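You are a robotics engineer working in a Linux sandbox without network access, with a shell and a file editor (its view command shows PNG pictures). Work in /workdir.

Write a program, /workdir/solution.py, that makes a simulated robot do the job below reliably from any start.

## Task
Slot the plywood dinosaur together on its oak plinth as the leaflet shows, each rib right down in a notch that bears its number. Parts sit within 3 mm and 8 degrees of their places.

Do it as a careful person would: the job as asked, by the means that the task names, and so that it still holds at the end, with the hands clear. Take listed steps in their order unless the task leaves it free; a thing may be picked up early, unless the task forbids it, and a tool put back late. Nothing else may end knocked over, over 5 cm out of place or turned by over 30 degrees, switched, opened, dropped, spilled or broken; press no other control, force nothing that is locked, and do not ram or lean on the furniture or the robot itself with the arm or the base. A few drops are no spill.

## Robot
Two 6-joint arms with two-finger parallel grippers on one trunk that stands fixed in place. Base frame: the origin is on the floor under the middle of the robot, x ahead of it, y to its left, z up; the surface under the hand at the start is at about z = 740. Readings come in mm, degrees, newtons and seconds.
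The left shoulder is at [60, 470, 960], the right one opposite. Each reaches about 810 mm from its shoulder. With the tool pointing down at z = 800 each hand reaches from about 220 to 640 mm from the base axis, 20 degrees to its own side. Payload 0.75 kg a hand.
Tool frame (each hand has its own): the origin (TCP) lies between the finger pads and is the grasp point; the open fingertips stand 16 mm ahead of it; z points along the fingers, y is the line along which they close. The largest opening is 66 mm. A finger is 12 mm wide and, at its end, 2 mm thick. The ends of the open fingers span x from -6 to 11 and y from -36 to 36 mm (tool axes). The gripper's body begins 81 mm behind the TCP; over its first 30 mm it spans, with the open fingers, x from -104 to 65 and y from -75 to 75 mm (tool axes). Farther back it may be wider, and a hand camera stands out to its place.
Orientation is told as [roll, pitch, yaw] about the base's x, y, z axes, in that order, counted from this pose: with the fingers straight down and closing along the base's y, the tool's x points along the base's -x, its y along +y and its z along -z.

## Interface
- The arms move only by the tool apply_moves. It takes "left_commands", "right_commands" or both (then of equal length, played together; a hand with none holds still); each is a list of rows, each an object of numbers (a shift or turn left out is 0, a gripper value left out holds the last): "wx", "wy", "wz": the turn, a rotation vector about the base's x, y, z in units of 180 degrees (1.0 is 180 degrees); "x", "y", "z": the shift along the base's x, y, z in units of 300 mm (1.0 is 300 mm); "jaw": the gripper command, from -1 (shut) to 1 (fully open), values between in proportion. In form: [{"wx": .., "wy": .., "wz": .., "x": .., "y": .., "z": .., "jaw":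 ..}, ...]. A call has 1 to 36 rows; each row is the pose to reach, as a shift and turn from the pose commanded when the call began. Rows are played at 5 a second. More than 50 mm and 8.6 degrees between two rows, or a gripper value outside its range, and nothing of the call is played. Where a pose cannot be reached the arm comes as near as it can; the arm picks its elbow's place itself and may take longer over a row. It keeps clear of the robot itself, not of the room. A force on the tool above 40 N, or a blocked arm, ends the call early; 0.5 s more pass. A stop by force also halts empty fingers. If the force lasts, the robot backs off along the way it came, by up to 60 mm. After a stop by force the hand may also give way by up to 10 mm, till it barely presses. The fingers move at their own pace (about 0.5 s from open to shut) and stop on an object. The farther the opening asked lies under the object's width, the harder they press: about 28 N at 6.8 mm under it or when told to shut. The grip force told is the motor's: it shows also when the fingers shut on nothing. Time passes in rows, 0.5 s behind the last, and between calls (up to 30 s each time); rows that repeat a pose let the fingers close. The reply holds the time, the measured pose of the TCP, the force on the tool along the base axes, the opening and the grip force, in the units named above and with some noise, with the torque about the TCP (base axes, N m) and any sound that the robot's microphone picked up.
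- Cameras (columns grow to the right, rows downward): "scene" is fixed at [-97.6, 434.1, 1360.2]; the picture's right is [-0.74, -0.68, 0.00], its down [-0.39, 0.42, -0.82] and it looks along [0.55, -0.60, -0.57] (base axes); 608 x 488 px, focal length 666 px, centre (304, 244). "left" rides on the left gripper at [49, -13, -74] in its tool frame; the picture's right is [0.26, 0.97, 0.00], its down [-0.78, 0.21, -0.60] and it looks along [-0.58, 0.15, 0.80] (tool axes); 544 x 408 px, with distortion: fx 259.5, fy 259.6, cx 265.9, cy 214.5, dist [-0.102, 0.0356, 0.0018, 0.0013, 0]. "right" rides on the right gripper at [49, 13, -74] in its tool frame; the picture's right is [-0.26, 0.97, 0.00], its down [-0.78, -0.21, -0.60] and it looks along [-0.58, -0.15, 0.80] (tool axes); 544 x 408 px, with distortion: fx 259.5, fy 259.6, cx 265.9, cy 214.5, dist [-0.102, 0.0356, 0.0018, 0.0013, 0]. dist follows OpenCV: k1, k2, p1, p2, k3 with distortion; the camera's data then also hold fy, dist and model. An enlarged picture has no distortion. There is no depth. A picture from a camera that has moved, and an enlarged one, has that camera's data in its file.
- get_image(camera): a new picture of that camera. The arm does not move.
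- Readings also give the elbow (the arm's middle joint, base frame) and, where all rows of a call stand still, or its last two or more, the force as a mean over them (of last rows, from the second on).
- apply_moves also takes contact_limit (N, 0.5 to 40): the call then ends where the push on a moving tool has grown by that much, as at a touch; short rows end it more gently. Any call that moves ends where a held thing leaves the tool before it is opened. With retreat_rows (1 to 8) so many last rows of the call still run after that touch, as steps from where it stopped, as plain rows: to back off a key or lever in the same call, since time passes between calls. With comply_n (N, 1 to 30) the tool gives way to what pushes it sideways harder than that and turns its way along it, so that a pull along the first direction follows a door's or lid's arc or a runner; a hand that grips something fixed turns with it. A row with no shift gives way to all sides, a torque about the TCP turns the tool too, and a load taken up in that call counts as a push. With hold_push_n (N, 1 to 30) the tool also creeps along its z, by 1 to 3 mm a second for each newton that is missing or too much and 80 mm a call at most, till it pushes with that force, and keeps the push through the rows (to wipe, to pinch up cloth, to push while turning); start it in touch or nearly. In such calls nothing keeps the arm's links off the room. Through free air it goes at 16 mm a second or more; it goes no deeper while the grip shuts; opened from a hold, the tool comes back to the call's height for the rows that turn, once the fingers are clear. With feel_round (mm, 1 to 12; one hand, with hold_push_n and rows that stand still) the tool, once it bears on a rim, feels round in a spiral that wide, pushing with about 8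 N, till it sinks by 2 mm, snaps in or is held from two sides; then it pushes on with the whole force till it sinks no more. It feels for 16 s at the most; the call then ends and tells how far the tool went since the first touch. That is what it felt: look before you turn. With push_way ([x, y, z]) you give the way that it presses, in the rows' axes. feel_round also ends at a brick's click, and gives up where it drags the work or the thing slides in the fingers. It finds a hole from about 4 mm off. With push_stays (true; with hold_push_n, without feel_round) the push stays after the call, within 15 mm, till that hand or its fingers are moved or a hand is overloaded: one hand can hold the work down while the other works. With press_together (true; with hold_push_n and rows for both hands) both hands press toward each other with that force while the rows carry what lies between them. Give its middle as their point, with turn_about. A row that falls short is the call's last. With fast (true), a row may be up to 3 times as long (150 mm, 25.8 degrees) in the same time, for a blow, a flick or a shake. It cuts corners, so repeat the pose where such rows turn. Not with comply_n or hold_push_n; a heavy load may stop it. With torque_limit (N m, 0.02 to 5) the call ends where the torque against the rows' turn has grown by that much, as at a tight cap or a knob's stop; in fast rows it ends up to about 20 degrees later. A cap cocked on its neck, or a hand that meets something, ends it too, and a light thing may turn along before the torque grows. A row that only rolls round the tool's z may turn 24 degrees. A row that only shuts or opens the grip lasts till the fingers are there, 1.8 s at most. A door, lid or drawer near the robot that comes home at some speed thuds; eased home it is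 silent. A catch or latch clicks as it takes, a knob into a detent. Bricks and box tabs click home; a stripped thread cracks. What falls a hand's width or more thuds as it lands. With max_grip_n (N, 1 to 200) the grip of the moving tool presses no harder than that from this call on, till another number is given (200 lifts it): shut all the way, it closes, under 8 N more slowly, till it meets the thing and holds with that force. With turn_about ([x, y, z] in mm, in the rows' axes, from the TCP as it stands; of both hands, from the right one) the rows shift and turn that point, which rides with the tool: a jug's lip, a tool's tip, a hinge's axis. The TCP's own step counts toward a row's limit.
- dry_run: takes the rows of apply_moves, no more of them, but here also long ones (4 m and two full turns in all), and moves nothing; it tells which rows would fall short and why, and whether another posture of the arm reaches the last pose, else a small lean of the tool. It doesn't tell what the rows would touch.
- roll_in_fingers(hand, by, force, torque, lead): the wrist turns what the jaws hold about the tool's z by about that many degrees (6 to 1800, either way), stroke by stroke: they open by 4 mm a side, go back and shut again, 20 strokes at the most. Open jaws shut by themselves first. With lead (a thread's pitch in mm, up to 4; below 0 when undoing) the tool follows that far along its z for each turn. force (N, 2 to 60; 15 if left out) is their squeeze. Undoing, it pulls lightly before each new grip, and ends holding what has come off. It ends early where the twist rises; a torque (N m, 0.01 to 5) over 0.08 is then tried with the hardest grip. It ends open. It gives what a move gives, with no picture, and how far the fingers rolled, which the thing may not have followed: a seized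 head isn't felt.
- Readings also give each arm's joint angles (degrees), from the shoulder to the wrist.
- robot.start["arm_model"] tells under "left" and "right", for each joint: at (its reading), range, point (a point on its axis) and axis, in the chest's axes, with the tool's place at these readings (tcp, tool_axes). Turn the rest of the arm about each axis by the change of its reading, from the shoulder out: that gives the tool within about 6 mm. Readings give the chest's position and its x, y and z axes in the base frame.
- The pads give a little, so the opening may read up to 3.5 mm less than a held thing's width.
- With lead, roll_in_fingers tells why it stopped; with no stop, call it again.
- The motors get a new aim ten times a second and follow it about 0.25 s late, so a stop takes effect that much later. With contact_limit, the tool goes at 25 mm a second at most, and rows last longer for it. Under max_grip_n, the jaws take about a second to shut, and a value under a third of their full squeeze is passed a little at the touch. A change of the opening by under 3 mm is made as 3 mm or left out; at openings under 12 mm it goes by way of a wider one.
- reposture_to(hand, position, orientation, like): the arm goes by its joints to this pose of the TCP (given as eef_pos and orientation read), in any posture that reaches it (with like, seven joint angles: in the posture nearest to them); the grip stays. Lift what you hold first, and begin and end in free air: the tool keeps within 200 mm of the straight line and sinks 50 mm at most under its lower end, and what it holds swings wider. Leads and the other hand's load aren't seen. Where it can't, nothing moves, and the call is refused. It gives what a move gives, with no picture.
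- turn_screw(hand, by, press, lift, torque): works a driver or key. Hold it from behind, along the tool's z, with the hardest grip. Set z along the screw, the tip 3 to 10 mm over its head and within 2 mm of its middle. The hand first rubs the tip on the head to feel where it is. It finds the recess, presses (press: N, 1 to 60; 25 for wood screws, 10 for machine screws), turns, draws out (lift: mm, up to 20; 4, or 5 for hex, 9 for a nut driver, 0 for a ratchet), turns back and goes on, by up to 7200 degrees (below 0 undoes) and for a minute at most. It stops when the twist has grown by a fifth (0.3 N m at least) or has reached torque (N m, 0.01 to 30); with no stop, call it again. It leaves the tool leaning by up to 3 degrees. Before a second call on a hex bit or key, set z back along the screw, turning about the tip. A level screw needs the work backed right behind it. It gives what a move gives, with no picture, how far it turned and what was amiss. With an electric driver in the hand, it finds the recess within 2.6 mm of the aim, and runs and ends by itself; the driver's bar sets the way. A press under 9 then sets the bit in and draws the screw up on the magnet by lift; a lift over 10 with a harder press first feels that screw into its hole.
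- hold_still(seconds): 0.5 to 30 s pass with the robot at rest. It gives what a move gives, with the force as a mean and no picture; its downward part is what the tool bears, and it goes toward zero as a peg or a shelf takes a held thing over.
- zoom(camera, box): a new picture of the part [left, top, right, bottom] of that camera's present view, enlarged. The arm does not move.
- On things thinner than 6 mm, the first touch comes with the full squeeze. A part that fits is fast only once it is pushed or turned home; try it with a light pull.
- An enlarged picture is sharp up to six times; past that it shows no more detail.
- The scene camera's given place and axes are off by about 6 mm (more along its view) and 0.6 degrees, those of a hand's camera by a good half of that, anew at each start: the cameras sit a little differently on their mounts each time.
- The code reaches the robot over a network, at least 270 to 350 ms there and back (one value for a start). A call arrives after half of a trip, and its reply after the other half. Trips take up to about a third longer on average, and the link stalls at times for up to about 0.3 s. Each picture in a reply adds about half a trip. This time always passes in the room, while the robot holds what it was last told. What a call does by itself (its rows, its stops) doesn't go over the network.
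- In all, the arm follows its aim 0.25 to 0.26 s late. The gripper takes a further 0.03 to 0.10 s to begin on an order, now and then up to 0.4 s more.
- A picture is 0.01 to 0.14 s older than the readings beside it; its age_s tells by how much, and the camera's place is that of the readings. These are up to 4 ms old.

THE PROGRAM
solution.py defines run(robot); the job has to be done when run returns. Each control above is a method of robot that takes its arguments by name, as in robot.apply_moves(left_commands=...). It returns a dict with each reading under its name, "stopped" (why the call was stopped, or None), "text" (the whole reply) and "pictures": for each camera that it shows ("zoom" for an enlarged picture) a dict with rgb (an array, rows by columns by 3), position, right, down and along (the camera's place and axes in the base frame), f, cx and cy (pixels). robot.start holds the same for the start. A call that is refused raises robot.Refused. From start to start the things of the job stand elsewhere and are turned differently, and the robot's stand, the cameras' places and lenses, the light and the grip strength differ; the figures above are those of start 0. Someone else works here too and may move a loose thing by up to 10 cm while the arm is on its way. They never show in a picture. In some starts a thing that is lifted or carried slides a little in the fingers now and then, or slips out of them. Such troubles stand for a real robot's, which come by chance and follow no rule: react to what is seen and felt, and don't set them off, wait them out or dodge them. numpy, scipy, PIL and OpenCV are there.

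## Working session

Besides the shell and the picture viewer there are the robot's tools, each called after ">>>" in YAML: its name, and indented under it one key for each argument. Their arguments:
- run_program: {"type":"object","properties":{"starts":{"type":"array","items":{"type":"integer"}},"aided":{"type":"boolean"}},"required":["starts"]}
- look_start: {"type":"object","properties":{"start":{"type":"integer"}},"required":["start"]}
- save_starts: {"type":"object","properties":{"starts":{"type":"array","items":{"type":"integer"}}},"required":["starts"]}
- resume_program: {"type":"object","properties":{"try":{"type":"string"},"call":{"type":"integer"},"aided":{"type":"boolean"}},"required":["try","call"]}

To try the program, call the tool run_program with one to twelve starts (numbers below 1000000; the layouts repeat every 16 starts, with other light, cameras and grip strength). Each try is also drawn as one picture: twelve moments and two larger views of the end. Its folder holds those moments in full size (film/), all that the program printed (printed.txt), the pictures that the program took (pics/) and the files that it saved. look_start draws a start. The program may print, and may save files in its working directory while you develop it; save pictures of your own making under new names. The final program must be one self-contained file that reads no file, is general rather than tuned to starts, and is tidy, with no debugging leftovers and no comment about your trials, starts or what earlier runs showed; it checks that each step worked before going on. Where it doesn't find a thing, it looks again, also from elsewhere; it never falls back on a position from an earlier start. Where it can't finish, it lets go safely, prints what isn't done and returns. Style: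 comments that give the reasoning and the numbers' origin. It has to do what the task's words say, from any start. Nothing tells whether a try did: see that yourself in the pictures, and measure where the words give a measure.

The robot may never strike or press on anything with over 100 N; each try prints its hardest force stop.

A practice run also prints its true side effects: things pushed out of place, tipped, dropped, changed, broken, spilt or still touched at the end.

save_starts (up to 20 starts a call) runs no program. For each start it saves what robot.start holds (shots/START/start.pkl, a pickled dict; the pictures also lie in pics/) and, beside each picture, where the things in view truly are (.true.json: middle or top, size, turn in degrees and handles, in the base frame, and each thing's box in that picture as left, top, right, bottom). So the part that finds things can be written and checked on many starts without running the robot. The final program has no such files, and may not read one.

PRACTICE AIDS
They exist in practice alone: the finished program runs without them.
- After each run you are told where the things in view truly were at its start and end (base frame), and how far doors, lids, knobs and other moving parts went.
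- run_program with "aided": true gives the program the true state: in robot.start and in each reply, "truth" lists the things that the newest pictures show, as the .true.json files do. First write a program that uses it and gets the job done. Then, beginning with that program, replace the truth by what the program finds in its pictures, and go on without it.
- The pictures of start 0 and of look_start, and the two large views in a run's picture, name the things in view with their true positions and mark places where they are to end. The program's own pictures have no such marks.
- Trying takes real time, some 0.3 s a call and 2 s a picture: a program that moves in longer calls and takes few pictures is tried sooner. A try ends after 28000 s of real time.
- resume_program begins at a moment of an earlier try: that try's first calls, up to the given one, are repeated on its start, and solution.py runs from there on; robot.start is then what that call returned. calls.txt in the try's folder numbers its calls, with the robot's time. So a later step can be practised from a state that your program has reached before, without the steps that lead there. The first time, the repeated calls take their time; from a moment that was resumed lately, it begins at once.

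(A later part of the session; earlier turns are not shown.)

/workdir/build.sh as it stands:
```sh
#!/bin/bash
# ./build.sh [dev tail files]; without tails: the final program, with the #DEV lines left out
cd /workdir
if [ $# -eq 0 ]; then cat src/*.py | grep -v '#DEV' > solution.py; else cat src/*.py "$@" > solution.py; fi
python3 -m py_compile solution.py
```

```bash
cd /workdir; cat src/50_bench.py
```

```text
# ---------------------------------------------------------------- finding the things and calibrating the arms

TABLE = 740.0        # about; the survey measures it
DECK, DECK_FRONT = 832.0, 190.0   # the robot's own deck, as the scene camera shows it
CLOSE = 950.0        # the hand's height for close views: 70 mm over the tallest part in a rack
SEEN = .55           # share of its edges that a thing must show to count as found


class Bench:
    """The two arms and what stands on the table. The arms' readings are off by up to some degrees,
    but in a way that fixed errors of joints, base and tool explain to 0.3 mm. The survey finds those
    errors from views of the things that are screwed down, and with them where everything is."""

    def __init__(self, robot):
        self.robot = robot
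        self.left, self.right = self.arms = Arm(robot, "left"), Arm(robot, "right")
        self.left.partner, self.right.partner = self.right, self.left
        self.table = TABLE
        self.things, self.fixtures, self.shots, self.sightings = [], [], [], []
        self.racks, self.stand, self.parts = {}, None, []
        self.screens = []   # stand in for the parts in the racks till those are told apart
        self.backbone = Body(BACKBONE, name="backbone")

    def view(self, arm, points=None):
        """A picture from a hand's camera, enlarged round the points if any are given."""
        box = [0, 0, *arm.lens["rgb"].shape[1::-1]] if points is None else arm.box_around(points)
        picture = self.robot.zoom(camera=arm.side, box=[float(edge) for edge in box])["pictures"]["zoom"]
        arm.note(camera_pose(picture) @ inverse(arm.told_mount))
        return View(picture, arm.camera, self.left.bodies + self.right.bodies)

    def on(self, root):
        return [body for body in self.things if body.rides_on(root)]

    def floor(self, x):
        """The height of the table or, near the robot, of the deck that its arms stand on."""
        return np.where(x < DECK_FRONT, DECK, self.table)

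    def loaded(self, arm, pose):
        """The gripper, and what it holds, as they would be at a pose."""
        hand = Body(None, arm.eased(pose))
        return gripper_bodies(hand, arm.gap) + ([Body(arm.held.solid, arm.held.local, hand)] if arm.held else [])

    def raised(self, arm, poses, swept=()):
        """The poses, raised where needed till gripper and load pass 15 mm over all that is near them
        or near the swept poses."""
        loads = [corners_of(self.loaded(arm, pose)) for pose in [*poses, *swept]]
        hang = max(load[0, 2] - load[:, 2].min() for load in loads) + TIP
        plan = np.vstack([load[load[:, 2] < load[:, 2].min() + 100, :2] for load in loads])
        tops = [self.floor(plan[:, 0].min() - 40)]
        for body in self.things:
            corners = corners_of([body])
            near = ((plan > corners[:, :2].min(0) - 40) & (plan < corners[:, :2].max(0) + 40)).all(1)
            if body is not arm.held and near.any():
                tops.append(corners[:, 2].max())
        return [shift(z=max(max(tops) + 15 + hang - pose[2, 3], 0)) @ pose for pose in poses]

    def crowded(self, arm, pose, others, room):
        """Whether, at a pose, the hand comes nearer than room to the other hand, or a link within
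        25 mm of the other arm. Others are the bodies of that arm, the two links last."""
        hand, links = self.loaded(arm, pose), arm.limb_at(pose, arm.gap)[-2:]
        return (clearance(others[:-2], hand) < room
                or min(clearance(others[-2:], hand), clearance(others, links)) < 25)

    def routes(self, arm, goal):
        """The ways up, across and down to a pose that the arm can follow. The way across is straight
        or the arc that the joints would take, with or without a detour to the arm's own side."""
        start, angles = arm.pose, arm.angles_for(goal)
        if angles is None:
            return
        arc = [arm.true_pose(between) for between in np.linspace(arm.angles, angles, 7)]
        # Halfway, the hand is turned as it is on the arc, so it never winds past the joints' limits.
        half = frame((start[:3, 3] + goal[:3, 3]) / 2, arc[3][:3, :3].T)
        for across, detour in itertools.product(([start, half, goal], arc), (0, 80, 160)):
            corners = [start, *(shift(y=detour * arm.way) @ pose for pose in across), goal] if detour else across
            way = self.raised(arm, corners, passing(corners)) + [goal]
            if arm.flows(way):
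                yield way

    def travel(self, arm, goal, gap=None, room=40):
        """Goes to a pose. If the other arm crowds the way, that goes aside first or, if it is busy, is skirted."""
        other = arm.partner
        bodies = [other.held] * bool(other.held) + other.limb_at(other.pose, other.gap)

        def free(way):
            return room is None or not any(self.crowded(arm, pose, bodies, room) for pose in passing([arm.pose, *way]))

        ways = self.routes(arm, goal)
        way = next(ways, None)
        if way is None:
            raise Trouble(f"the {arm.side} arm has no way to {goal[:3, 3].round()}")
        if not free(way):
            if other.held:
                way = next(filter(free, ways), way)
            else:
                self.stand_by(other, room=None)
        arm.move(*way, gap=gap)

    def stand_by(self, arm, gap=None, room=40, height=1000):
        """Takes a hand to its own side, clear of the model and of the other hand."""
        self.travel(arm, shift(330, 300 * arm.way, height) @ pointing(-60 * arm.way, 30), gap, room)

    def look_at(self, arm, point, height, yaw, lean):
        """Takes the camera to face a point. Where the arm is too short, the hand leans more
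        and turns so that the wrist comes nearer to the shoulder."""
        bearing = arm.bearing(point)
        for share in np.linspace(0, 1, 9):
            pose = arm.looking_at(np.array(point), height, yaw + share * (bearing - yaw), lean + share * (45 - lean))
            if arm.reaches(pose) and any(self.routes(arm, pose)):
                self.travel(arm, pose)
                return True
        return False

    def find_mount(self, arm):
        """Fits the camera's place on the gripper to the outline of the open fingertips.
        One background may mislead, so all the arm's views count."""
        shots, tips = [view for who, view, _ in self.shots if who is arm], arm.bodies[:2]
        views = [copy.copy(view) for view in shots]
        for view in views:
            view.camera, view.grippers = arm.camera, arm.bodies
        fit(views, [], tips, {arm.camera: leeway(3, .3)}, search=True)
        if support(views, [], tips)[0] < SEEN - .1:
            raise Trouble(f"the {arm.side} camera does not show its fingertips")
        arm.mount = arm.camera.local
        for view in shots:
            view.camera.local = arm.mount

    def find(self, arm, bodies, materials, headings, looks, slack, ways=(np.eye(4),)):
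        """Looks from one place after another till it finds the bodies, which ride on the first of them.
        Each likely place is tried in all the ways."""
        root, start = bodies[0], bodies[0].local
        others = [body for body in self.things if body not in bodies]
        scene = others + bodies + self.screens
        for look in looks:
            if not self.look_at(arm, *look):
                continue
            view, tried = self.view(arm), []
            for pose, way in itertools.product(likely_places(view, bodies, materials, headings, look[0]), ways):
                root.local = pose @ way
                fit([view], scene, bodies, {root: slack}, search=True)
                tried.append((certainty([view], scene, bodies), root.local))
            merit, pose = max(tried, key=lambda entry: entry[0], default=(0, None))
            root.local = pose if merit > .45 else start
            if merit > .45:
                self.things = others + bodies
                return view
        raise Trouble(f"the {root.name} is not to be found")

    def look_round(self, spot, height, points=None):
        """Views of a spot from all the sides that the arm nearest to it can get to."""
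        arm = min(self.arms, key=lambda arm: np.linalg.norm(spot - arm.pivots[0]))
        return [self.view(arm, points) for aslant, lean in ((-70, 25), (0, 45), (0, -5), (70, 25))
                if self.look_at(arm, spot, height, arm.bearing(spot) + aslant, lean)]

    def find_part(self, part):
        """Finds a part that has fallen: first under the place where it was last, then round every fixture."""
        self.things = [body for body in self.things if body is not part]
        scene, last = self.things + [part], part.local
        slack = leeway(3, 3, shift(*part.solid.corners.mean(0)))
        roots = [body for body in self.things if body.parent is None]
        for body in [part, *sorted(roots, key=lambda root: apart(root.pose, last)[0])]:
            spot = np.r_[corners_of([body]).mean(0)[:2], self.table]
            views, tried = self.look_round(spot, 1030), []
            if REC: save((views, self.things, part, spot), "fits/%03d_lost.pkl" % SPY.n)  #DEV
            poses = likely_poses(views, self.things, part.solid, spot) if views else []
            for part.local in poses + [pose @ FLIP for pose in poses if part is self.backbone]:
                fit(views, scene, [part], {part: slack}, search=True)
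                tried.append((certainty(views, scene, [part]), part.local))
            merit, part.local = max(tried, key=lambda entry: entry[0], default=(0, last))
            if merit > .3:
                corners = corners_of([part])
                views = self.look_round(corners.mean(0), 1000, corners)
                fit(views, scene, [part], {part: slack}, search=True)
                print("  lies", show_pose(part.pose), corners_of([part]).mean(0).round(1))  #DEV
                if certainty(views, scene, [part]) > SEEN - .1:
                    self.things = scene
                    return
        part.local = last
        raise Lost(part, f"the {part.name} is not to be found")

    def sight(self, arm, view, angles, root, slack=None):
        """Notes where a fixture lies as seen from the camera. With a slack, it is searched for."""
        before, bodies, scene = root.local, self.on(root), self.things + self.screens
        spread = leeway(10, 3, inverse(root.pose) @ view.camera.parent.pose) if slack is None else slack
        gained = fit([view], scene, bodies, {root: spread}, search=slack is not None)
        if certainty([view], scene, bodies) > .4:
            seen = inverse(view.camera.pose) @ root.pose
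            # The readings' own scatter, 0.2 mm and 0.05 degrees at the camera, comes on top of the fit's.
            scatter = leeway(.2, .05, inverse(seen))
            doubt = spread @ np.linalg.inv(gained + 1e-3 * np.eye(6)) @ spread.T + scatter @ scatter.T
            self.sightings.append((arm, angles, root, inverse(seen), np.linalg.inv(np.linalg.cholesky(doubt))))
        root.local = before

    def adjust(self):
        """Solves for the arms' errors, the table's height and the fixtures' places from all sightings."""
        # Told: the hand is off by some mm and 2 to 6 degrees. The wrist's joints account for most of it.
        likely = np.r_[np.radians([1, 1, 1, 4, 3, 3]), [4] * 3, np.radians([.5] * 3), [4] * 3, np.radians([1] * 3)]

        def misfit(values):
            for arm, errors in zip(self.arms, values[:36].reshape(2, 18)):
                arm.errors = errors * likely
            for (root, height), (x, y, angle) in zip(self.fixtures, values[37:].reshape(-1, 3)):
                root.local = shift(x, y, TABLE + values[36] + height) @ turn(z=angle)
            # A fixture without a sighting just stays where it is.
            return np.concatenate([values[:36], values[36:37] / 3, (values - start)[37:] / 100] + [
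                weight @ untwist(back @ inverse(arm.true_pose(angles) @ arm.mount) @ root.pose)
                for arm, angles, root, back, weight in self.sightings])

        start = np.concatenate([arm.errors / likely for arm in self.arms] + [[0]]
                               + [[*root.pose[:2, 3], heading(root.pose)] for root, _ in self.fixtures])
        values = start
        for loss in ("soft_l1", "cauchy"):   # the second round all but ignores a sighting that does not agree
            values = least_squares(misfit, values, loss=loss, f_scale=3, ftol=1e-4).x
        misfit(values)
        self.table = TABLE + values[36]
        for arm in self.arms:
            arm.rebuild()
        for arm, view, angles in self.shots:
            view.camera.parent.local = arm.true_pose(angles)

    def shoot(self, arm, root, view=None):
        """Adds a view of a fixture from where the arm stands to the calibration."""
        view = view or self.view(arm)
        self.shots.append((arm, view, arm.angles))
        self.sight(arm, view, arm.angles, root, leeway(7, 2.5, inverse(root.pose) @ arm.pose))

    def survey_fixture(self, arm, bodies, looks, height, ways):
        view = self.find(arm, bodies, (STAINED, FACE, CUT), range(-90, 90, 5), looks, leeway(12, 4), ways)
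        self.fixtures.append((bodies[0], height))
        self.shoot(arm, bodies[0], view)
        self.adjust()
        return bodies[0]

    def circle(self, arm, root, stations):
        """Views of a fixture with the wrist turned and bent in different ways."""
        for yaw, lean in stations:
            if self.look_at(arm, root.pose[:3, 3], CLOSE, yaw, lean):
                self.shoot(arm, root)
        self.adjust()

    def survey(self):
        left, right = self.left, self.right
        for arm in self.arms:
            arm.grip(66)
            arm.find_play()
            spots = [(450, 100), (380, 250), (520, -20)] if arm is left else [(450, -540), (380, -380), (520, -650)]
            looks = [((x, y, TABLE), 1060, yaw, 0) for yaw in (-90, -50) for x, y in spots]
            rack = Body(RACK, shift(z=TABLE + 18), name=f"{arm.side} rack")
            self.screens += [Body(SHAPES["rib 4"], slot, rack) for slot in SLOTS]
            # A rack that is matched one slot off still shows most of its edges, so those places compete.
            self.racks[arm] = self.survey_fixture(arm, [rack], looks, 18, [shift(x) for x in (0, -30, 30)])
        self.circle(left, self.racks[left], [(-20, 5), (-110, 15), (-90, 45), (-70, 0)])
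        self.stand_by(left)
        self.circle(right, self.racks[right], [(-90, 30), (10, -15), (60, 20), (90, -10)])

        stand = Body(STAND, shift(z=TABLE + 6), name="backbone's stand")
        self.backbone.parent = stand
        uprights = [Body(UPRIGHT, shift(x) @ turn(z=90), stand) for x in (-LEG_PITCH, LEG_PITCH)]
        middle = (self.racks[left].pose[:3, 3] + self.racks[right].pose[:3, 3]) / 2
        looks = [(middle + (x, y, 0), 1060, 0, 5) for x in (80, -50) for y in (0, -120, 120)]
        self.stand = self.survey_fixture(right, [stand, self.backbone, *uprights], looks, 6, [np.eye(4), FLIP])
        self.circle(right, stand, [(-25, 10), (25, 35), (70, 15)])
        self.circle(right, self.racks[left], [(90, 35)])
        self.stand_by(right)
        self.circle(left, stand, [(-65, 40)])

        for arm in self.arms:
            self.find_mount(arm)
        self.adjust()
        self.parts, self.screens = self.name_parts(), []
        # With the parts known and the views in place, every view tells more, and of every fixture.
        self.sightings = []
        for (arm, view, angles), (root, _) in itertools.product(self.shots, self.fixtures):
            if support([view], self.things, self.on(root))[1] > 150:
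                self.sight(arm, view, angles, root)
        self.adjust()

    def name_parts(self):
        """Tells the parts in the racks by their outlines; the kit has two of each."""
        kinds = [*SHAPES] * 2
        parts = [Body(None, slot, rack) for rack in self.racks.values() for slot in SLOTS]
        views = {rack: [view for who, view, _ in self.shots if who is arm][:5] for arm, rack in self.racks.items()}
        # The first round knows nothing of what hides what; the second takes that from the first.
        for _ in range(2):
            shares = np.zeros((len(parts), len(SHAPES)))
            for row, part in zip(shares, parts):
                others = [part.parent] + [other for other in parts
                                          if other.solid and other.parent is part.parent and other is not part]
                for column, shape in enumerate(SHAPES.values()):
                    trial = Body(shape, part.local, part.parent)
                    row[column] = support(views[part.parent], others + [trial], [trial])[0]
            for part, column in zip(parts, linear_sum_assignment(-np.tile(shares, 2))[1]):
                part.name, part.solid = kinds[column], SHAPES[kinds[column]]
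        self.things += parts
        return parts
```

```bash
cd /workdir; sed -n 1,330p src/60_job.py
```

```text
# ---------------------------------------------------------------- grips and seats

SPARE = 7.0          # the fingers open by this beyond a part: slim enough between ribs 22 mm apart
AJAR = PLY + SPARE
STANDOFF = 45.0      # the fingers come in, and draw back, by this much along their own length
HANDOVER = 5.0       # the cost of a handover; a degree of skew in a grip costs 1


def grips_at(x, z, leans):
    """Poses of the tool in a part's frame, from both sides, with the fingers' ends at x, z."""
    return [side @ shift(x, 0, z) @ pointing(0, lean) @ inverse(PAD) for lean in leans for side in (np.eye(4), FLIP)]


def seating_grips(name):
    """Grips from above that keep the fingers off the joint, best first. More lean gives more reach."""
    if name == "backbone":
        return grips_at(0, 50, (0, 20, 40))
    if name == "leg frame":
        return grips_at(0, 77, (0, 15, 30, 45))
    if name == "spike":
        return grips_at(-15.5, 38, (20, 35, 5, 50))
    return grips_at(0, SHAPES[name].box[1, 1] - 17, (20, 35, 5, 45))


def passing_grips(name):
    """Grips from the side that leave the top free for the other hand."""
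    if name == "backbone":
        return grips_at(-55, 45, (60,))
    if name == "leg frame":
        # Only 7 mm in from the edge: the far slot may ask for skew, and a deep grip would twist the leg tight.
        return grips_at(-29, 76, (60, 70))
    if name == "spike":
        return grips_at(-15, 36, (60, 70))
    size = int(name[-1])
    return grips_at(-5.8 - 2.75 * size, 16 + 5 * size, (50, 60, 70, 100))


@functools.cache
def loose_grips(solid):
    """Grips, with their widths, for a part that lies anyhow: on the faces, all round the outline, and
    across any two edges within 15 degrees of parallel. All are within 70 mm of the line of balance."""
    normal, sides, grips = np.array([0., 1, 0]), [], []
    ring = solid.corners[:len(solid.outline)] * (1, 0, 1)
    for ends in np.stack([ring, np.roll(ring, -1, 0)], 1):
        length = np.linalg.norm(ends[1] - ends[0])
        inward = np.cross(normal, ends[1] - ends[0]) / length
        if length > 7 and abs(ends[:, 0].mean()) < 70:
            sides.append((ends, inward * -np.sign(solid.outside(ends.mean(0, keepdims=True) + inward))))

    def add(spot, closing, way, width, tilts):
        for sign, tilt in itertools.product((1, -1), tilts):
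            pad = frame(spot, [np.cross(sign * closing, way), sign * closing, way]) @ turn(y=tilt)
            grip = pad @ shift(z=-abs(tilt) / 12) @ inverse(PAD)   # tilted, a corner of the fingertip goes ahead
            if clearance([Body(solid)], gripper_at(grip, width + SPARE)) > 2:
                grips.append((grip, width))

    for ends, inward in sides:
        if solid.outside(ends.mean(0, keepdims=True) + 10 * inward) < -2:
            add(ends.mean(0) + 10 * inward, normal, inward, PLY, (0, 35, -35))
    for (ends, inward), (others, backward) in itertools.combinations(sides, 2):
        if inward @ backward < -np.cos(np.radians(15)):
            closing = (inward - backward) / np.linalg.norm(inward - backward)
            along = np.cross(closing, normal)
            pairs = [pair[np.argsort(pair @ along)] for pair in (ends, others)]
            first, last = max(pair[0] @ along for pair in pairs), min(pair[1] @ along for pair in pairs)
            near, far = (np.interp((first + last) / 2, pair @ along, pair @ closing) for pair in pairs)
            if last - first > 4 and 10 < far - near < 52:
                # The fingertips go past the part or, if it lies on something, stop 2 mm short of that.
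                for way, depth in itertools.product((normal, -normal), (6, 1)):
                    add((along * (first + last) + closing * (near + far)) / 2 + depth * way,
                        closing, way, far - near, (0, 25, -25))
    return grips


def between(holding, coming, width=PLY):
    """How far a gripper that comes in to one grip stays from the gripper that has the other."""
    holder = gripper_at(holding, max(20, width + SPARE))
    return min(clearance(gripper_at(coming @ shift(z=-back), 20), holder) for back in (0, STANDOFF / 2, STANDOFF))


@functools.cache
def grip_table(name):
    """All grips on a kind of part, and the cost of a handover from each to each."""
    grips = seating_grips(name) + passing_grips(name)
    return grips, np.where([[between(one, other) > 9 for other in grips] for one in grips], HANDOVER, np.inf)


class Seat(Body):
    """Where a part belongs. The mouths are the points of the part that enter first. They can touch
    nothing while the part is higher than clear, and are lined up to within so many mm."""

    def __init__(self, name, local, parent, mouths, clear, within):
        super().__init__(None, local, parent, name)
        self.mouths, self.clear, self.within = np.array(mouths, float), clear, within
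        self.part, self.tries = None, 0


def seats_on(plinth, backbone):
    """The leaflet's steps 2 to 6. The ribs go in from the ends toward the middle, so that
    the fingers never have a taller rib beside them."""
    seats = [Seat("leg frame", shift(x, 0, -SUNK) @ turn(z=90), plinth, [(-29, 0, 0), (29, 0, 0)], SUNK + 3, .5)
             for x in (-LEG_PITCH, LEG_PITCH)]
    # The floors of the legs' notches are 88 mm over their feet, the roofs of the backbone's at 34 mm.
    seats.append(Seat("backbone", shift(z=88 - 34 - SUNK), plinth, [(-LEG_PITCH, 0, 24), (LEG_PITCH, 0, 24)], 26, .8))
    for notch in (*range(7), *range(13, 6, -1), 14, 15):
        size = min(notch + 1, 14 - notch)
        name, roof = (f"rib {size}", 18 + 6 * size) if notch < 14 else ("spike", 22)
        seats.append(Seat(name, shift(NOTCHES[notch], 0, FLOORS[notch] - roof) @ turn(z=90), backbone,
                          [(0, 0, roof - 10)], 26 if notch < 14 else 35, .8))
    return seats


# ---------------------------------------------------------------- the job

class Moved(Trouble):
    """The plinth is not where it was."""


class Tipped(Trouble):
    """The backbone has risen out of one leg frame and stuck."""


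class Job(Bench):
    """Picks the parts, passes them from hand to hand where needed, and slots them in."""

    def __init__(self, robot):
        super().__init__(robot)
        self.plinth = Body(PLINTH, name="plinth")
        self.seats = seats_on(self.plinth, self.backbone)
        self.tried = collections.Counter()

    def prepare(self):
        self.survey()
        self.plinth.local = shift(z=self.table + 22) @ turn(z=heading(self.stand.pose))
        self.find_plinth()

    def find_plinth(self):
        """Finds the plinth with all that stands on it. Its x axis runs toward the tail."""
        plinth, arm = self.plinth, self.right
        bodies = [plinth] + [body for body in self.on(plinth) if body is not plinth]
        # The backbone is too long to be swung round in front of the leaflet.
        yaw = heading(arm.pose @ inverse(DOWN)) if arm.held is self.backbone else 0
        looks = [(self.stand.pose[:3, 3] + (x, y, 0), 1060, yaw, 0) for x in (-130, -220) for y in (0, -120, 120)]
        headings = heading(plinth.pose) + np.arange(-90, 90, 5)
        self.find(arm, bodies, (OAK,), headings, looks, leeway((12, 12, 1), (.3, .3, 4)))
        plinth.local = shift(*plinth.pose[:2, 3], self.table + 22) @ turn(z=heading(plinth.pose))

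    # Choosing arms and grips.

    def room_for(self, arm, poses, part, gap=AJAR, others=None):
        """How far gripper and forearm would stay from table and deck, and from other things than the part."""
        others = [body for body in (self.things if others is None else others) if body is not part]
        lumps = [lump for pose in poses for lump in arm.limb_at(pose, gap)]
        x, _, z = corners_of(lumps).T
        return min(clearance(lumps, others), (z - self.floor(x)).min())

    def way_round(self, arm, part, grip, seat):
        """Which way round the arm can seat a part held in this grip, or None. It has to reach the seat
        with the camera on the robot's side, and the fingers have to fit in beside what is there."""
        for flip in [np.eye(4)] if part is self.backbone else [np.eye(4), FLIP]:
            pose = seat.pose @ flip @ grip
            if ((part is self.backbone or pose[0, 0] < 0) and arm.works_at(pose)
                    and arm.reaches(shift(z=seat.clear + 12) @ pose)
                    and self.room_for(arm, [pose, shift(z=15) @ pose], part) > 0):
                return flip
        return None

    def costs(self, part, seat):
        """For each arm and grip, the cost of getting the part from there into the seat. A grip costs 2
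        for each rank; the left arm 1 more, since the plinth lies on the right arm's side. One that
        would not do if it came out 2 degrees off is the last resort."""
        grips, handovers = grip_table(part.name)
        direct = {arm: np.full(len(grips), np.inf) for arm in self.arms}
        for arm, (rank, grip) in itertools.product(self.arms, enumerate(seating_grips(part.name))):
            if self.way_round(arm, part, grip, seat) is not None:
                tight = any(self.way_round(arm, part, grip @ turn(y=tilt), seat) is None for tilt in (-2, 2))
                direct[arm][rank] = rank // 2 * 2 + (arm is self.left) + 3 * HANDOVER * tight
        costs = direct
        for _ in range(3):
            costs = {arm: np.minimum(direct[arm], (handovers + costs[arm.partner]).min(1)) for arm in self.arms}
        return costs

    def pick_cost(self, arm, part, grip, width=PLY):
        """The skew that the arm needs to reach a part, and more for a tight or low approach. The fingers
        pinch with their very ends, so they take up to 10 degrees of skew."""
        pose = part.pose @ grip
        poses = [pose @ shift(z=-STANDOFF)] + [shift(z=height) @ pose for height in (0, 12, 25, 40)]
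        if not all(arm.works_at(pose, ease=10) for pose in poses[:2]):
            return np.inf
        room = self.room_for(arm, poses, part, width + SPARE)
        spared = self.on(self.plinth) if part.parent in self.racks.values() else []
        if room < .5 or (spared and self.room_for(arm, poses, part, others=spared) < 10):
            return np.inf
        return sum(apart(arm.eased(pose), pose)[1] for pose in poses[:2]) + max(3 - room, 0) + pose[2, 2]

    def can_seat(self, arm, seat):
        part, grip = arm.held, inverse(arm.held.local)
        return (any(np.all(np.less(apart(grip @ PAD, good @ PAD), (7, 12))) for good in seating_grips(part.name))
                and self.way_round(arm, part, grip, seat) is not None)

    # Taking parts.

    def take(self, arm, part, grip, slack, width=PLY):
        """From the standoff: looks at the part, goes in along the fingers and grips it."""
        view, before = self.view(arm, corners_of([part])), part.local
        for widening in (1, 4):
            fit([view], self.things, [part], {part: slack * widening}, search=True)
            if support([view], self.things, [part])[0] > SEEN - .1:
                break
            part.local = before
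        else:
            raise Trouble(f"the {part.name} is not where it was")
        goal, way = arm.eased(part.pose @ grip), (part.pose @ grip)[:3, 2]
        # The fingers are lined up where they would still clear the part by 5 mm if they were shut.
        back = next((back for back in range(10, 36, 2)
                     if clearance([Body(part.solid)], gripper_at(grip @ shift(z=-back), 0)[:2]) > 5), 36)
        arm.settle(shift(*-back * way) @ goal, 15 * way, (0, 0, TIP), 1.3)
        # The first step ends 8 mm past the edge, so a finger that meets it pushes with 12 N at most.
        for left in (max(back - 13, 0), 0):
            spot = place(goal, (0, 0, TIP)) - left * way
            arm.step(spot - arm.tip)
            print(" take miss", back, ((arm.tip - spot) @ goal[:3, :3]).round(1), end="" if left else "\n")  #DEV
            if np.linalg.norm(spot - arm.tip) > 5.5:
                raise Trouble(f"the fingers do not get round the {part.name}")
        arm.grip(0, force=4)   # gently, since the part cannot give way yet
        if abs(arm.gap - width) > 1.5 + width / 12:
            raise Trouble(f"the fingers closed to {arm.gap} mm on the {part.name}")
        arm.grip(0)

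    def back_off(self, arm):
        """Opens the fingers and draws them back along their length."""
        arm.grip(max(arm.gap + (SPARE + 1) * arm.shut, AJAR))
        arm.move(arm.pose @ shift(z=-STANDOFF), pace=12, touching=True)

    def hold(self, arm, part, grip):
        """Books the part as held. The pads set it square and in the middle between them."""
        part.hang_on(arm.hand)
        off = inverse(part.local @ grip @ PAD) @ PAD
        axis = np.cross(off[:3, 1], (0, 1, 0))
        square = shift(off[0, 3], 0, off[2, 3]) @ twist([0, 0, 0, *axis]) @ shift(*-off[:3, 3]) @ off
        part.local, arm.held = PAD @ inverse(grip @ PAD @ square), part

    def choose(self, part, seat):
        """The arm, grip and width that start the cheapest way of a part to its seat. Each failed try adds 3."""
        costs, known = self.costs(part, seat), grip_table(part.name)[0]
        grips = [(grip, PLY) for grip in known] + (loose_grips(part.solid) if part.parent is None else [])
        options = [(np.inf, None, None)]
        for arm, (rank, (grip, width)) in itertools.product(self.arms, enumerate(grips)):
            cost = costs[arm][rank] if rank < len(known) else HANDOVER
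            if cost < np.inf:
                cost += self.pick_cost(arm, part, grip, width) + 3 * self.tried[part, arm, rank]
            if cost < np.inf and rank >= len(known):
                cost += min((onward for onward, other in zip(costs[arm.partner], known)
                             if between(grip, other, width) > 9), default=np.inf)
            options.append((cost, arm, rank))
        cost, arm, rank = min(options, key=lambda option: option[0])
        print(" choose", cost, rank, sum(o[0] < np.inf for o in options), "of", len(options))  #DEV
        if cost == np.inf:
            raise Trouble(f"there is no way to take the {part.name} to its seat")
        self.tried[part, arm, rank] += 1
        return arm, *grips[rank]

    def draw_out(self, arm, rise):
        """Lifts the fingertips by so many mm, pulling with 20 N at most; tells whether they got there.
        A part that is pulled askew jams like a drawer, so each step steers back over the start."""
        start, aimed = arm.tip, 6
        arm.move(shift(z=aimed) @ arm.pose, touching=True)
        for _ in range(20):
            x, y, z = arm.tip - start
            print(" ", np.round([x, y, z], 1), end="\n" if z > rise else "")  #DEV
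            if z > rise:
                return True
            up = 5 * (aimed < z + (3 if np.hypot(x, y) > 1.2 else 9))
            aimed += up
            arm.step((-.7 * x, -.7 * y, up))
        return False

    def pick(self, part, seat):
        arm, grip, width = self.choose(part, seat)
        print(" pick", arm.side, round(width, 1), part.pose[:3, 3].round(), show_pose(grip @ PAD))  #DEV
        self.travel(arm, part.pose @ grip @ shift(z=-STANDOFF), width + SPARE)
        slack = leeway((2.5, 1.2, .8), (1.5, .5, .5)) if part.parent else leeway(1.5, 1, grip @ PAD)
        # Across the edges, the fingertips go on till they just touch what the part lies on.
        self.take(arm, part, grip @ shift(z=2 * (width > PLY)), slack, width)
        along, stood = part.pose[:3, 0], (part.parent, part.local)
        self.hold(arm, part, grip)
        if not self.draw_out(arm, SUNK + 4):
            arm.held, (part.parent, part.local) = None, stood
            arm.grip(width + SPARE)
            raise Trouble(f"the {part.name} sticks where it stands")
        # The model's head or tail may hang over the rack; then the part leaves sideways.
        rises = {aside: [Body(part.solid, shift(*along * aside + (0, 0, z)) @ part.pose) for z in range(0, 100, 10)]
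                 for aside in (0, 25, -25)}
        aside = max(rises, key=lambda aside: min(clearance(rises[aside], self.on(self.plinth)), 10))
        if aside:
            arm.move(shift(*along * aside) @ arm.pose, pace=10, touching=True)
        if stood[0] is None:
            self.inspect(arm)

    def meeting(self, giver, grip):
        """The giver's pose for a handover beside the left rack, with 5 mm between the grippers; or None.
        The least turn of the giver's hand comes first."""
        part, taker = giver.held, giver.partner
        if between(inverse(part.local), grip, giver.gap) < 5:
            return None
        middle = shift(*-part.solid.corners.mean(0))
        x, y = self.racks[self.left].pose[:2, 3] + (-70, -120)
        others = [body for body in self.things if body is not part]

        def stances(pitches, rolls):
            turns = [turn(z=yaw) @ turn(y=pitch) @ turn(x=roll) @ middle
                     for yaw in range(0, 360, 30) for pitch in pitches for roll in rolls]
            turns.sort(key=lambda stance: apart(stance @ inverse(part.local), giver.pose)[1])
            return itertools.product((950, 1000, 1050), turns)

        # The part stays about upright, unless it was picked up anyhow.
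        for height, stance in [*stances((0, -25, 25), (0,)), *stances(range(0, 360, 45), (0, -45, 45))]:
            mine, other = (shift(x, y, height) @ stance @ hand for hand in (inverse(part.local), grip))
            # The taker comes in from 100 mm back, and the giver draws back as far.
            ways = {arm: [pose, pose @ shift(z=-100)] for arm, pose in ((giver, mine), (taker, other))}
            if (all(arm.reaches(pose) for arm, way in ways.items() for pose in way)
                    and all(self.room_for(arm, way, part) > 25 for arm, way in ways.items())
                    and clearance([Body(part.solid, mine @ part.local)], others) > 20
                    and not any(self.crowded(giver, mine, taker.limb_at(pose, 20), -np.inf) for pose in ways[taker])):
                return mine
        return None

    def choose_meeting(self, giver, seat):
        """The giver's pose, and the cheapest grip in which the other hand can take the part on."""
        part, taker = giver.held, giver.partner
```

```bash
cd /workdir; sed -n 331,660p src/60_job.py; cat dev/spy.py dev/full.py
```

```text
        costs, grips = self.costs(part, seat)[taker], grip_table(part.name)[0]
        costs = costs + [3 * self.tried[part, taker, rank] for rank in range(len(grips))]
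        for rank in np.argsort(costs, kind="stable"):
            pose = self.meeting(giver, grips[rank]) if costs[rank] < np.inf else None
            if pose is not None:
                self.tried[part, taker, rank] += 1
                return pose, grips[rank]
        raise Trouble(f"there is no way to pass the {part.name} on")

    def hand_over(self, giver, seat):
        part, taker = giver.held, giver.partner
        pose, grip = self.choose_meeting(giver, seat)
        print(" hand over", [g is grip for g in grip_table(part.name)[0]].index(True))  #DEV
        self.travel(giver, pose)
        standoff = part.pose @ grip @ shift(z=-STANDOFF)
        self.travel(taker, standoff @ shift(z=-50), 20, room=10)
        taker.move(standoff, pace=25)
        self.take(taker, part, grip, leeway((2.5, 2, 2.5), (1, 3, 1), inverse(part.local) @ PAD))
        giver.held = None
        self.hold(taker, part, grip)
        giver.grip(max(20, giver.gap + SPARE + 1))
        giver.move(giver.pose @ shift(z=-30), giver.pose @ shift(z=-100), pace=20, touching=True)

    # Measuring.

    def facing(self, holder, pose):
        """Where the other hand's camera faces the part that the holder would have at a pose,
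        as near and as squarely as it can; or None."""
        arm, part = holder.partner, Body(holder.held.solid, pose @ holder.held.local)
        middle = corners_of([part]).mean(0)
        normal = part.pose[:3, 1] * np.sign(part.pose[:3, 1] @ (middle - arm.pivots[0]))
        yaw = np.degrees(np.arctan2(normal[1], normal[0]))
        stations = itertools.product((60, 75, 90, 110, 130), (0, 20, -20, 40, -40, 60, -60))
        for height, aslant in sorted(stations, key=lambda station: station[0] + abs(station[1])):
            station = arm.looking_at(middle, middle[2] + height, yaw + aslant, 60)
            if (arm.reaches(station) and self.room_for(arm, [station], holder.held, 66) > 30
                    and not self.crowded(holder, pose, arm.limb_at(station, 66), 45)):
                return station
        return None

    def showing(self, arm):
        """A pose for the holder, as near to its own as the other hand can face, and that hand's pose."""
        way = np.subtract((400, 0), arm.pose[:2, 3])
        for yaw, share in itertools.product((0, 45, -45, 90, -90), np.linspace(0, 1, 7)):
            shown = stepped(arm.pose, np.r_[way * share, 0, 0, 0, np.radians(yaw)])
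            shown, = self.raised(arm, [shown])
            station = self.facing(arm, shown) if arm.reaches(shown, ease=3) else None
            if station is not None:
                return shown, station
        raise Trouble(f"the {arm.partner.side} camera cannot face the {arm.held.name}")

    def inspect(self, arm):
        """Measures how the part lies in the fingers: edge-on in the hand's own view, face-on in the other's.
        A part that is held across its edges faces the hand's own camera, and may sit askew."""
        part, other, across = arm.held, arm.partner, arm.gap > PLY + 2
        shown, station = self.showing(arm)
        if apart(shown, arm.pose)[0] > 1:
            self.travel(arm, shown)
        self.travel(other, station, 66, room=10)
        points = np.vstack([corners_of([part]), place(arm.pose, [(0, 0, -5)])])
        own, view = self.view(arm, points), self.view(other, points)
        pad, facing, askew = inverse(part.local) @ PAD, [own if across else view], 4 if across else .3
        # The part can slide and turn between the pads. If it is not near where it was, the search widens.
        before, seen_from = part.local, other.hand.local
        for mm, degrees, needed in ((3, 3, .8), (8, 8, .8), (12, 20, .7), (3, 3, SEEN)):
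            fit(facing, self.things, [part], {part: leeway((mm, .5, mm), (askew, degrees, askew), pad)}, search=True)
            fit([view, own], self.things, [part, *arm.bodies[:2]],
                {part: leeway((2, .3, 2), (askew + .4, 2, askew + .4), pad), other.hand: leeway(1, .15)})
            if support(facing, self.things, [part])[0] > needed:
                return
            part.local, other.hand.local = before, seen_from
        raise Trouble(f"the {part.name} does not lie in the fingers as it should")

    def check_model(self, view):
        """Fits the plinth, and the slack of the joints on it, to a view. If that leaves doubt, a wider
        search, with the backbone free to have tipped, gets the chance to do clearly better."""
        bodies, spine = self.on(self.plinth), self.seats[2]
        near = {self.plinth: leeway((2, 2, 1), (.2, .2, .6))}
        near.update({seat.part: leeway((.6, .3, .2), (.6, .2, .3)) for seat in self.seats[:3] if seat.part})
        wide = {**near, self.plinth: leeway((4, 4, 1), (.2, .2, 1))}
        if spine.part:
            wide[spine.part] = leeway((1.5, .3, 4), (.6, 3, .3))
        best, before = None, [body.local for body in near]
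        needed = SEEN - .03
        for free in (near, wide):
            fit([view], self.things, bodies, free, search=free is wide)
            merit = agreement(view, self.things, bodies, self.plinth)
            print("  agreement %.2f" % merit)  #DEV
            if merit > needed:
                best, needed = [body.local for body in near], merit + .05
            for body, local in zip(near, before):
                body.local = local
            if merit > .7:
                break
        if best is None:
            raise Moved("the plinth is not where it was")
        for body, local in zip(near, best):
            body.local = local
        if spine.part and (place(spine.part.pose, spine.mouths) - place(spine.pose, spine.mouths))[:, 2].max() > 2.5:
            raise Tipped("the backbone has tipped")

    def views_of(self, seats):
        """Two views of the parts in some seats, aslant from the head's and from the tail's side."""
        arm, corners = self.right, corners_of([seat.part for seat in seats])
        middle = (corners.min(0) + corners.max(0)) / 2
        views = [self.view(arm, corners) for yaw in (-35, 35) if self.look_at(arm, middle, 980, yaw, 30)]
        if not views:
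            raise Trouble("the camera cannot get a view of the model")
        self.check_model(views[-1])
        return views

    def check_seat(self, seat, views, last_look=False):
        """Measures how a part sits. One that is off by more than the task allows loses its seat."""
        part, mouth = seat.part, shift(*seat.mouths.mean(0))
        before = part.local
        for slack, search in ((leeway(1, 1.5, mouth), False), (leeway((2, 2, 5), 4, mouth), True)):
            part.local = before
            fit(views, self.things, [part], {part: slack}, search)
            if support(views, self.things, [part])[0] > SEEN - .1:
                break
        else:
            part.local = before
            if not last_look:
                raise Trouble(f"the {part.name} does not show in its seat")
            seat.part = None
            raise Lost(part, f"the {part.name} is not in its seat")
        middle = shift(z=part.solid.box[1, 1] / 2)
        mm, degrees = min((apart(seat.pose @ flip @ middle, part.pose @ middle) for flip in (np.eye(4), FLIP)),
                          key=lambda off: off[1])
        print("  sits %.1f mm %.1f deg" % (mm, degrees))  #DEV
        if mm > 3 or degrees > 8:
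            seat.part = None
            raise Trouble(f"the {part.name} sits {mm:.0f} mm and {degrees:.0f} degrees off its place")

    # Slotting parts in.

    def lower(self, arm, seat, target):
        """Lines the part up over a target and lowers it in short steps. Returns how high it stuck."""
        part, grip = arm.held, inverse(arm.held.local)

        def miss():
            return (place(part.pose, seat.mouths) - place(target, seat.mouths)).mean(0)

        arm.move(shift(z=seat.clear + 14) @ target @ grip, pace=10)
        mouth = place(part.local, seat.mouths.mean(0))
        arm.settle(shift(z=seat.clear) @ target @ grip, (0, 0, -12), mouth, seat.within)
        # The arm is soft, about 1.5 N a mm: it falls behind where the part meets something.
        # The last 2.5 mm get less of a push, since the backbone's ends would tip under it.
        x, y, height = miss()
        aimed = height
        while .7 < height < aimed + (5 if height > 2.5 else 2):
            down = np.clip(height, 1.5, 4)
            aimed -= down
            arm.step((-.7 * x, -.7 * y, -down))
            x, y, height = miss()
            print(" ", (place(inverse(target) @ part.pose, seat.mouths) - seat.mouths).mean(0).round(1), end="")  #DEV
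        print(" debt %.1f" % (height - aimed), np.degrees(untwist(inverse(target) @ part.pose)[3:]).round(1))  #DEV
        return height

    def overview(self, arm, seat, flip):
        """The pose from which the hand's camera looks down on a seat, with its load clear of the model."""
        part, spot = arm.held, place(seat.pose, seat.mouths.mean(0))
        yaw = heading(seat.pose @ flip @ inverse(part.local) @ inverse(DOWN))
        height = corners_of(self.on(self.plinth))[:, 2].max() + part.solid.box[1, 1] + 25
        return arm.looking_at(spot, max(height, 930), yaw, 0)

    def insert(self, arm, seat):
        part = arm.held
        flip = self.way_round(arm, part, inverse(part.local), seat)
        self.travel(arm, self.overview(arm, seat, flip))
        self.check_model(self.view(arm))
        self.inspect(arm)
        if not self.can_seat(arm, seat):
            raise Trouble(f"the {part.name} has slid too far in the fingers")
        self.travel(arm, shift(z=seat.clear + 25) @ seat.pose @ flip @ inverse(part.local))
        around = place(seat.pose, [(x, y, seat.mouths[0, 2]) for x, y in oblong(50, 50)])
        own = self.view(arm, np.vstack([corners_of([part]), around]))
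        fit([own], self.things, [part], {part: leeway((.5, .3, .5), .4, inverse(part.local) @ PAD)})
        self.check_model(own)
        # A joint takes a part that is up to 0.9 mm off; the search beside it widens from try to try.
        seat.tries += 1
        for aside in np.multiply((0, 1, -1), min(.35 + .35 * seat.tries, 1.4)):
            stuck = self.lower(arm, seat, seat.pose @ flip @ shift(y=aside))
            if stuck < 3:
                break
            arm.move(shift(z=seat.clear + 8 - stuck) @ arm.pose, pace=6, touching=True)
        else:
            raise Trouble(f"the {part.name} sticks {stuck:.0f} mm over its seat")
        arm.held, seat.part = None, part
        part.parent, part.local = seat.parent, seat.local @ flip
        self.back_off(arm)
        view = self.view(arm, np.vstack([corners_of([part]), around]))
        self.check_model(view)
        self.check_seat(seat, [view])

    def holder(self):
        return next((arm for arm in self.arms if arm.held), None)

    def part_for(self, seat):
        """The nearest part of the seat's kind that has no seat yet; one that has fallen comes first."""
        seated = [other.part for other in self.seats]
        parts = [part for part in [*self.parts, self.backbone] if part.name == seat.name and part not in seated]
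        return min(parts, key=lambda part: (part.parent is not None, apart(part.pose, seat.pose)[0]))

    def fill(self, seat):
        """Gets a part into the seat, or makes sure of the one in it, going on from wherever the last attempt ended."""
        if seat.part:
            return self.check_seat(seat, self.views_of([seat]), last_look=True)
        if not self.holder():
            self.pick(self.part_for(seat), seat)
        for _ in range(4):
            if self.can_seat(self.holder(), seat):
                return self.insert(self.holder(), seat)
            self.hand_over(self.holder(), seat)
        raise Trouble(f"no grip on the {seat.name} suits its seat")

    # Putting things right.

    def press_home(self):
        """Grips a part that sits between the legs and pushes the tipped backbone back down with it."""
        arm, spine = self.right, self.seats[2]
        if arm.held:
            self.hand_over(arm, next(seat for seat in self.seats if not seat.part))
        self.stand_by(self.left)
        parts = [seat.part for seat in self.seats[2:] if seat.part and abs(seat.local[0, 3]) < LEG_PITCH / 1.5]
        cost, part, grip = min(((self.pick_cost(arm, part, grip), part, grip)
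                                for part in parts for grip in seating_grips(part.name)), key=lambda option: option[0])
        if cost == np.inf:
            raise Trouble("there is no way to press the backbone home")
        self.travel(arm, part.pose @ grip @ shift(z=-STANDOFF), AJAR)
        self.take(arm, part, grip, leeway(1, .5, grip @ PAD))
        # 6 mm beyond the seat make a push of about 9 N.
        spot = place(inverse(spine.part.pose), arm.tip)
        arm.step(place(spine.pose, spot) - arm.tip - (0, 0, 6))
        spine.part.local = spine.local
        self.back_off(arm)

    def recover(self, trouble):
        """Gets the hands into free air after a step has failed, and looks for what is amiss."""
        for arm in self.arms:
            if not arm.held and clearance(arm.bodies[:2], self.things) < 15:
                self.back_off(arm)
        if isinstance(trouble, Moved):
            self.find_plinth()
        elif isinstance(trouble, Tipped):
            self.press_home()
        elif self.holder():
            self.inspect(self.holder())
        else:
            for arm in self.arms:
                self.stand_by(arm, gap=66)
            # A part that lies loose may have been pushed meanwhile, so it is looked for every time.
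            for part in [*self.parts, self.backbone]:
                if part.parent is None:
                    self.find_part(part)

    def insist(self, step, *arguments):
        """Does a step; while it fails, recovers and tries it anew."""
        trouble = None
        for _ in range(8):
            try:
                if trouble:
                    self.recover(trouble)
                return step(*arguments)
            except Trouble as new:
                trouble = new
                print(f"Setback: {trouble}.")
                print("   !! trouble at", SPY.n)  #DEV
        raise trouble

    def review(self):
        """Measures the finished model, half by half, and goes back to any part that does not sit well."""
        for seats in (self.seats[:10], self.seats[10:]):
            views = self.insist(self.views_of, seats)
            for seat in seats:
                try:
                    self.check_seat(seat, views)
                except Trouble as trouble:
                    print(f"Setback: {trouble}.")
                    self.insist(self.fill, seat)

    def put_down(self, arm):
        """Lowers the part onto the table between the racks, where there is most room, and lets go."""
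        part = arm.held
        others = [body for body in self.things if body is not part]
        spots = np.linspace(*(place(rack.pose, (-70, 0, 0)) for rack in self.racks.values()), 14)
        poses = [shift(*spot) @ pointing(yaw, lean) for spot in spots for yaw in range(0, 360, 30) for lean in (0, 45)]
        poses = [shift(z=self.table - corners_of(self.loaded(arm, pose))[:, 2].min()) @ pose for pose in poses]
        room, pose = max(((clearance(self.loaded(arm, pose), others), pose) for pose in poses if arm.works_at(pose)),
                         key=lambda option: option[0], default=(0, None))
        if room < 5:
            raise Trouble(f"there is no place to put the {part.name} down")
        self.travel(arm, shift(z=20) @ pose)
        arm.move(pose, pace=6, touching=True)
        part.hang_on(None)
        arm.held = None
        self.back_off(arm)

    def leave(self):
        """Ends with empty hands, well clear of everything."""
        for arm in self.arms:
            if arm.held:
                self.put_down(arm)
        for arm in self.arms:
            self.stand_by(arm, height=1060)


def run(robot):
    job = Job(robot)
    try:
        job.prepare()
        for seat in job.seats:
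            job.insist(job.fill, seat)
        job.review()
        print("The dinosaur is complete.")
    except (Trouble, robot.Refused) as trouble:
        print(f"The dinosaur is not complete: {trouble}.")
        print("Not in place:", ", ".join(seat.name for seat in job.seats if not seat.part) or "see above")
    try:
        job.leave()
    except (Trouble, robot.Refused) as trouble:
        print(f"The hands may not be clear: {trouble}.")

# ================= DEV ONLY =================
import pickle as _pk, time as _tm, os as _os, sys as _sys, traceback as _tb
np.set_printoptions(precision=2,suppress=True,linewidth=200)
class Spy:
    def __init__(s,robot,n=0):
        s.r=robot; s.start=robot.start; s.Refused=robot.Refused; s.n=n; s.t=robot.start.get('t',0); s.last=robot.start; s.z=0; s.log=[]
    def __getattr__(s,k):
        if k.startswith('__'): raise AttributeError(k)
        f=getattr(s.r,k)
        def g(**kw):
            r=f(**kw); s.n+=1; s.t=r.get('t',s.t)
            if 't' in r and 'left_force' in r: s.last=r
            if k=='zoom': s.z+=1
            s.log.append((s.n,k,{a:b for a,b in r.items() if a not in ('pictures','text') and (a!='truth' or k=='zoom')}))
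            if r.get('stopped'): print('   !! stopped:',r['stopped'])
            for key in r:
                if 'leant' in key or 'out of reach' in key: print('   !!',s.n,key,r[key])
            if 'sound' in r['text'] or 'heard' in r['text']: print('   !! ',[l for l in r['text'].split('\n') if 'sound' in l or 'heard' in l])
            return r
        return g
    def __getstate__(s): return dict(n=s.n)
    def __setstate__(s,d): s.__dict__.update(d)
SPY=None; DRAW=False; REC=False; _k=[0]
_vi=View.__init__
def _init(s,*a): _vi(s,*a); s.index=SPY.z-1+('zoom' in SPY.start['pictures']) if SPY else None; s.tag=TAG
View.__init__=_init; TAG=_os.urandom(4).hex()
def overlay(view,scene,bodies,k=2):
    im=cv2.resize(np.uint8(view.rgb),None,fx=k,fy=k,interpolation=cv2.INTER_CUBIC)
    for e in visible_edges([view],scene,bodies,.06):
        ok=e.matches(1)[1][:,0]>.15
        for u,c,o in zip((e.pixels+.5)*k-.5,e.clear,ok):
            cv2.circle(im,(int(u[0]*16),int(u[1]*16)),9*k,((0,255,0) if o else (255,0,0)) if c else (0,160,255),-1,cv2.LINE_AA,4)
    return im
def snap(name,view,scene,bodies,k=1):
    cv2.imwrite('o%03d_%s.jpg'%(SPY.n if SPY else 0,name.replace(' ','')),overlay(view,scene,bodies,k)[...,::-1],[cv2.IMWRITE_JPEG_QUALITY,92])
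_fit=fit
def fit(views,scene,bodies,free,search=False):
    who=_sys._getframe(1).f_code.co_name
    if REC and who!='sight': save((views,scene,bodies,free,search),'fits/%03d_%s.pkl'%(_k[0]+1,who),False)
    t=_tm.time(); b0={b:b.local for b in free}; g=_fit(views,scene,bodies,free,search); _k[0]+=1
    s='  fit%d@%d %s%s'%(_k[0],SPY.n if SPY else 0,who,' S' if search else '')
    for b in list(free)[:1 if who=='check_model' else 2]:
        d=untwist(inverse(b0[b])@b.local); s+=' | %s d=%s %s'%(b.name,d[:3].round(1),np.degrees(d[3:]).round(1))
    s+=' sup '+' '.join('%.2f/%d'%support([v],scene,bodies) for v in views)
    if who!='sight': print(s)
    if DRAW:
        for i,v in enumerate(views): snap('f%d_%d_%s'%(_k[0],i,list(free)[0].name),v,scene,bodies)
    return g
def _named():
    d={k:v for k,v in globals().items() if isinstance(v,(Board,Lump)) or (isinstance(v,type) and v.__module__==Board.__module__)}
    d.update({'S'+k:v for k,v in SHAPES.items()}); d.update({'F%d'%i:v for i,v in enumerate(FINGER)}); d.update({'G%d'%i:v for i,v in enumerate(GRIPPER)}); d['SPY']=SPY
    return d
def save(obj,name,rgb=True):
    _os.makedirs(_os.path.dirname(name) or '.',exist_ok=True)
    ids={id(v):k for k,v in _named().items() if v is not None}
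    class P(_pk.Pickler):
        def persistent_id(s,o): return ids.get(id(o))
        def reducer_override(s,o):
            if isinstance(o,View):
                st=dict(vars(o)); st['rgb']=np.uint8(st['rgb']) if rgb else None; return (object.__new__,(View,),st)
            if type(o).__module__==Board.__module__ and not isinstance(o,(type,BaseException)): return (object.__new__,(type(o),),vars(o))
            return NotImplemented
    with open(name,'wb') as f: P(f).dump((SPY.n if SPY else 0,obj))
def load(name):
    d=_named()
    class U(_pk.Unpickler):
        def persistent_load(s,k): return d.get(k)
    n,obj=U(open(name,'rb')).load()
    if SPY: SPY.n=n
    import gc
    for o in (obj[0] if '/fits/' in name else gc.get_objects()):
        if isinstance(o,View):
            if o.rgb is None:
                import glob
                o.rgb=cv2.imread(sorted(glob.glob(_os.path.dirname(_os.path.dirname(name))+'/pics/*zoom.png'),key=lambda f:int(f.split('/')[-1].split('_')[0]))[o.index])[...,::-1]
            o.rgb=np.float32(o.rgb)
    return obj
def show_pose(M): return '%s %s'%(M[:3,3].round(1),np.degrees(untwist(M)[3:]).round(1))
def run(robot):
    global SPY,REC
    SPY=robot=Spy(robot); t=_tm.time(); REC=True
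    out=_sys.stdout; _sys.stdout=open('log.txt','w',buffering=1); k=-1
    b=Job(robot)
    try:
        b.prepare()
        print('survey',robot.n,'calls',robot.t,'s; real',_tm.time()-t,''.join(p.name[-1] for p in b.parts),show_pose(b.plinth.pose))
        b.shots=[]; b.sightings=[]; save(b,'s0.pkl'); print('saved 0 at',robot.n)
        for k,seat in enumerate(b.seats):
            print('=== seat',k,seat.name); b.insist(b.fill,seat); save(b,'s%d.pkl'%(k+1)); print('saved',k+1,'at',robot.n,'t',robot.t)
        print('=== review'); b.review(); b.leave(); msg='done'
    except Exception as e:
        _tb.print_exc(file=_sys.stdout); msg='TROUBLE seat %d: %r'%(k,e); save(b,'fail.pkl')
        robot.hold_still(seconds=2)
        for c,box in (('left',[0,0,544,408]),('right',[0,0,544,408]),('scene',[0,0,608,488])): robot.zoom(camera=c,box=box)
    _pk.dump(robot.log,open('replies.pkl','wb'))
    print(msg,'at',robot.n); _sys.stdout=out; print(msg[:150],'at',robot.n,'real %.0f'%(_tm.time()-t))
```

```bash
cd /workdir; cp -r src src_v6; ./build.sh dev/spy.py dev/full.py && echo built; df -h /workdir | tail -1; du -sh runs
```

```text
built
/dev/vda        252G  8.7G   73G  11% /
7.2G	runs
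```

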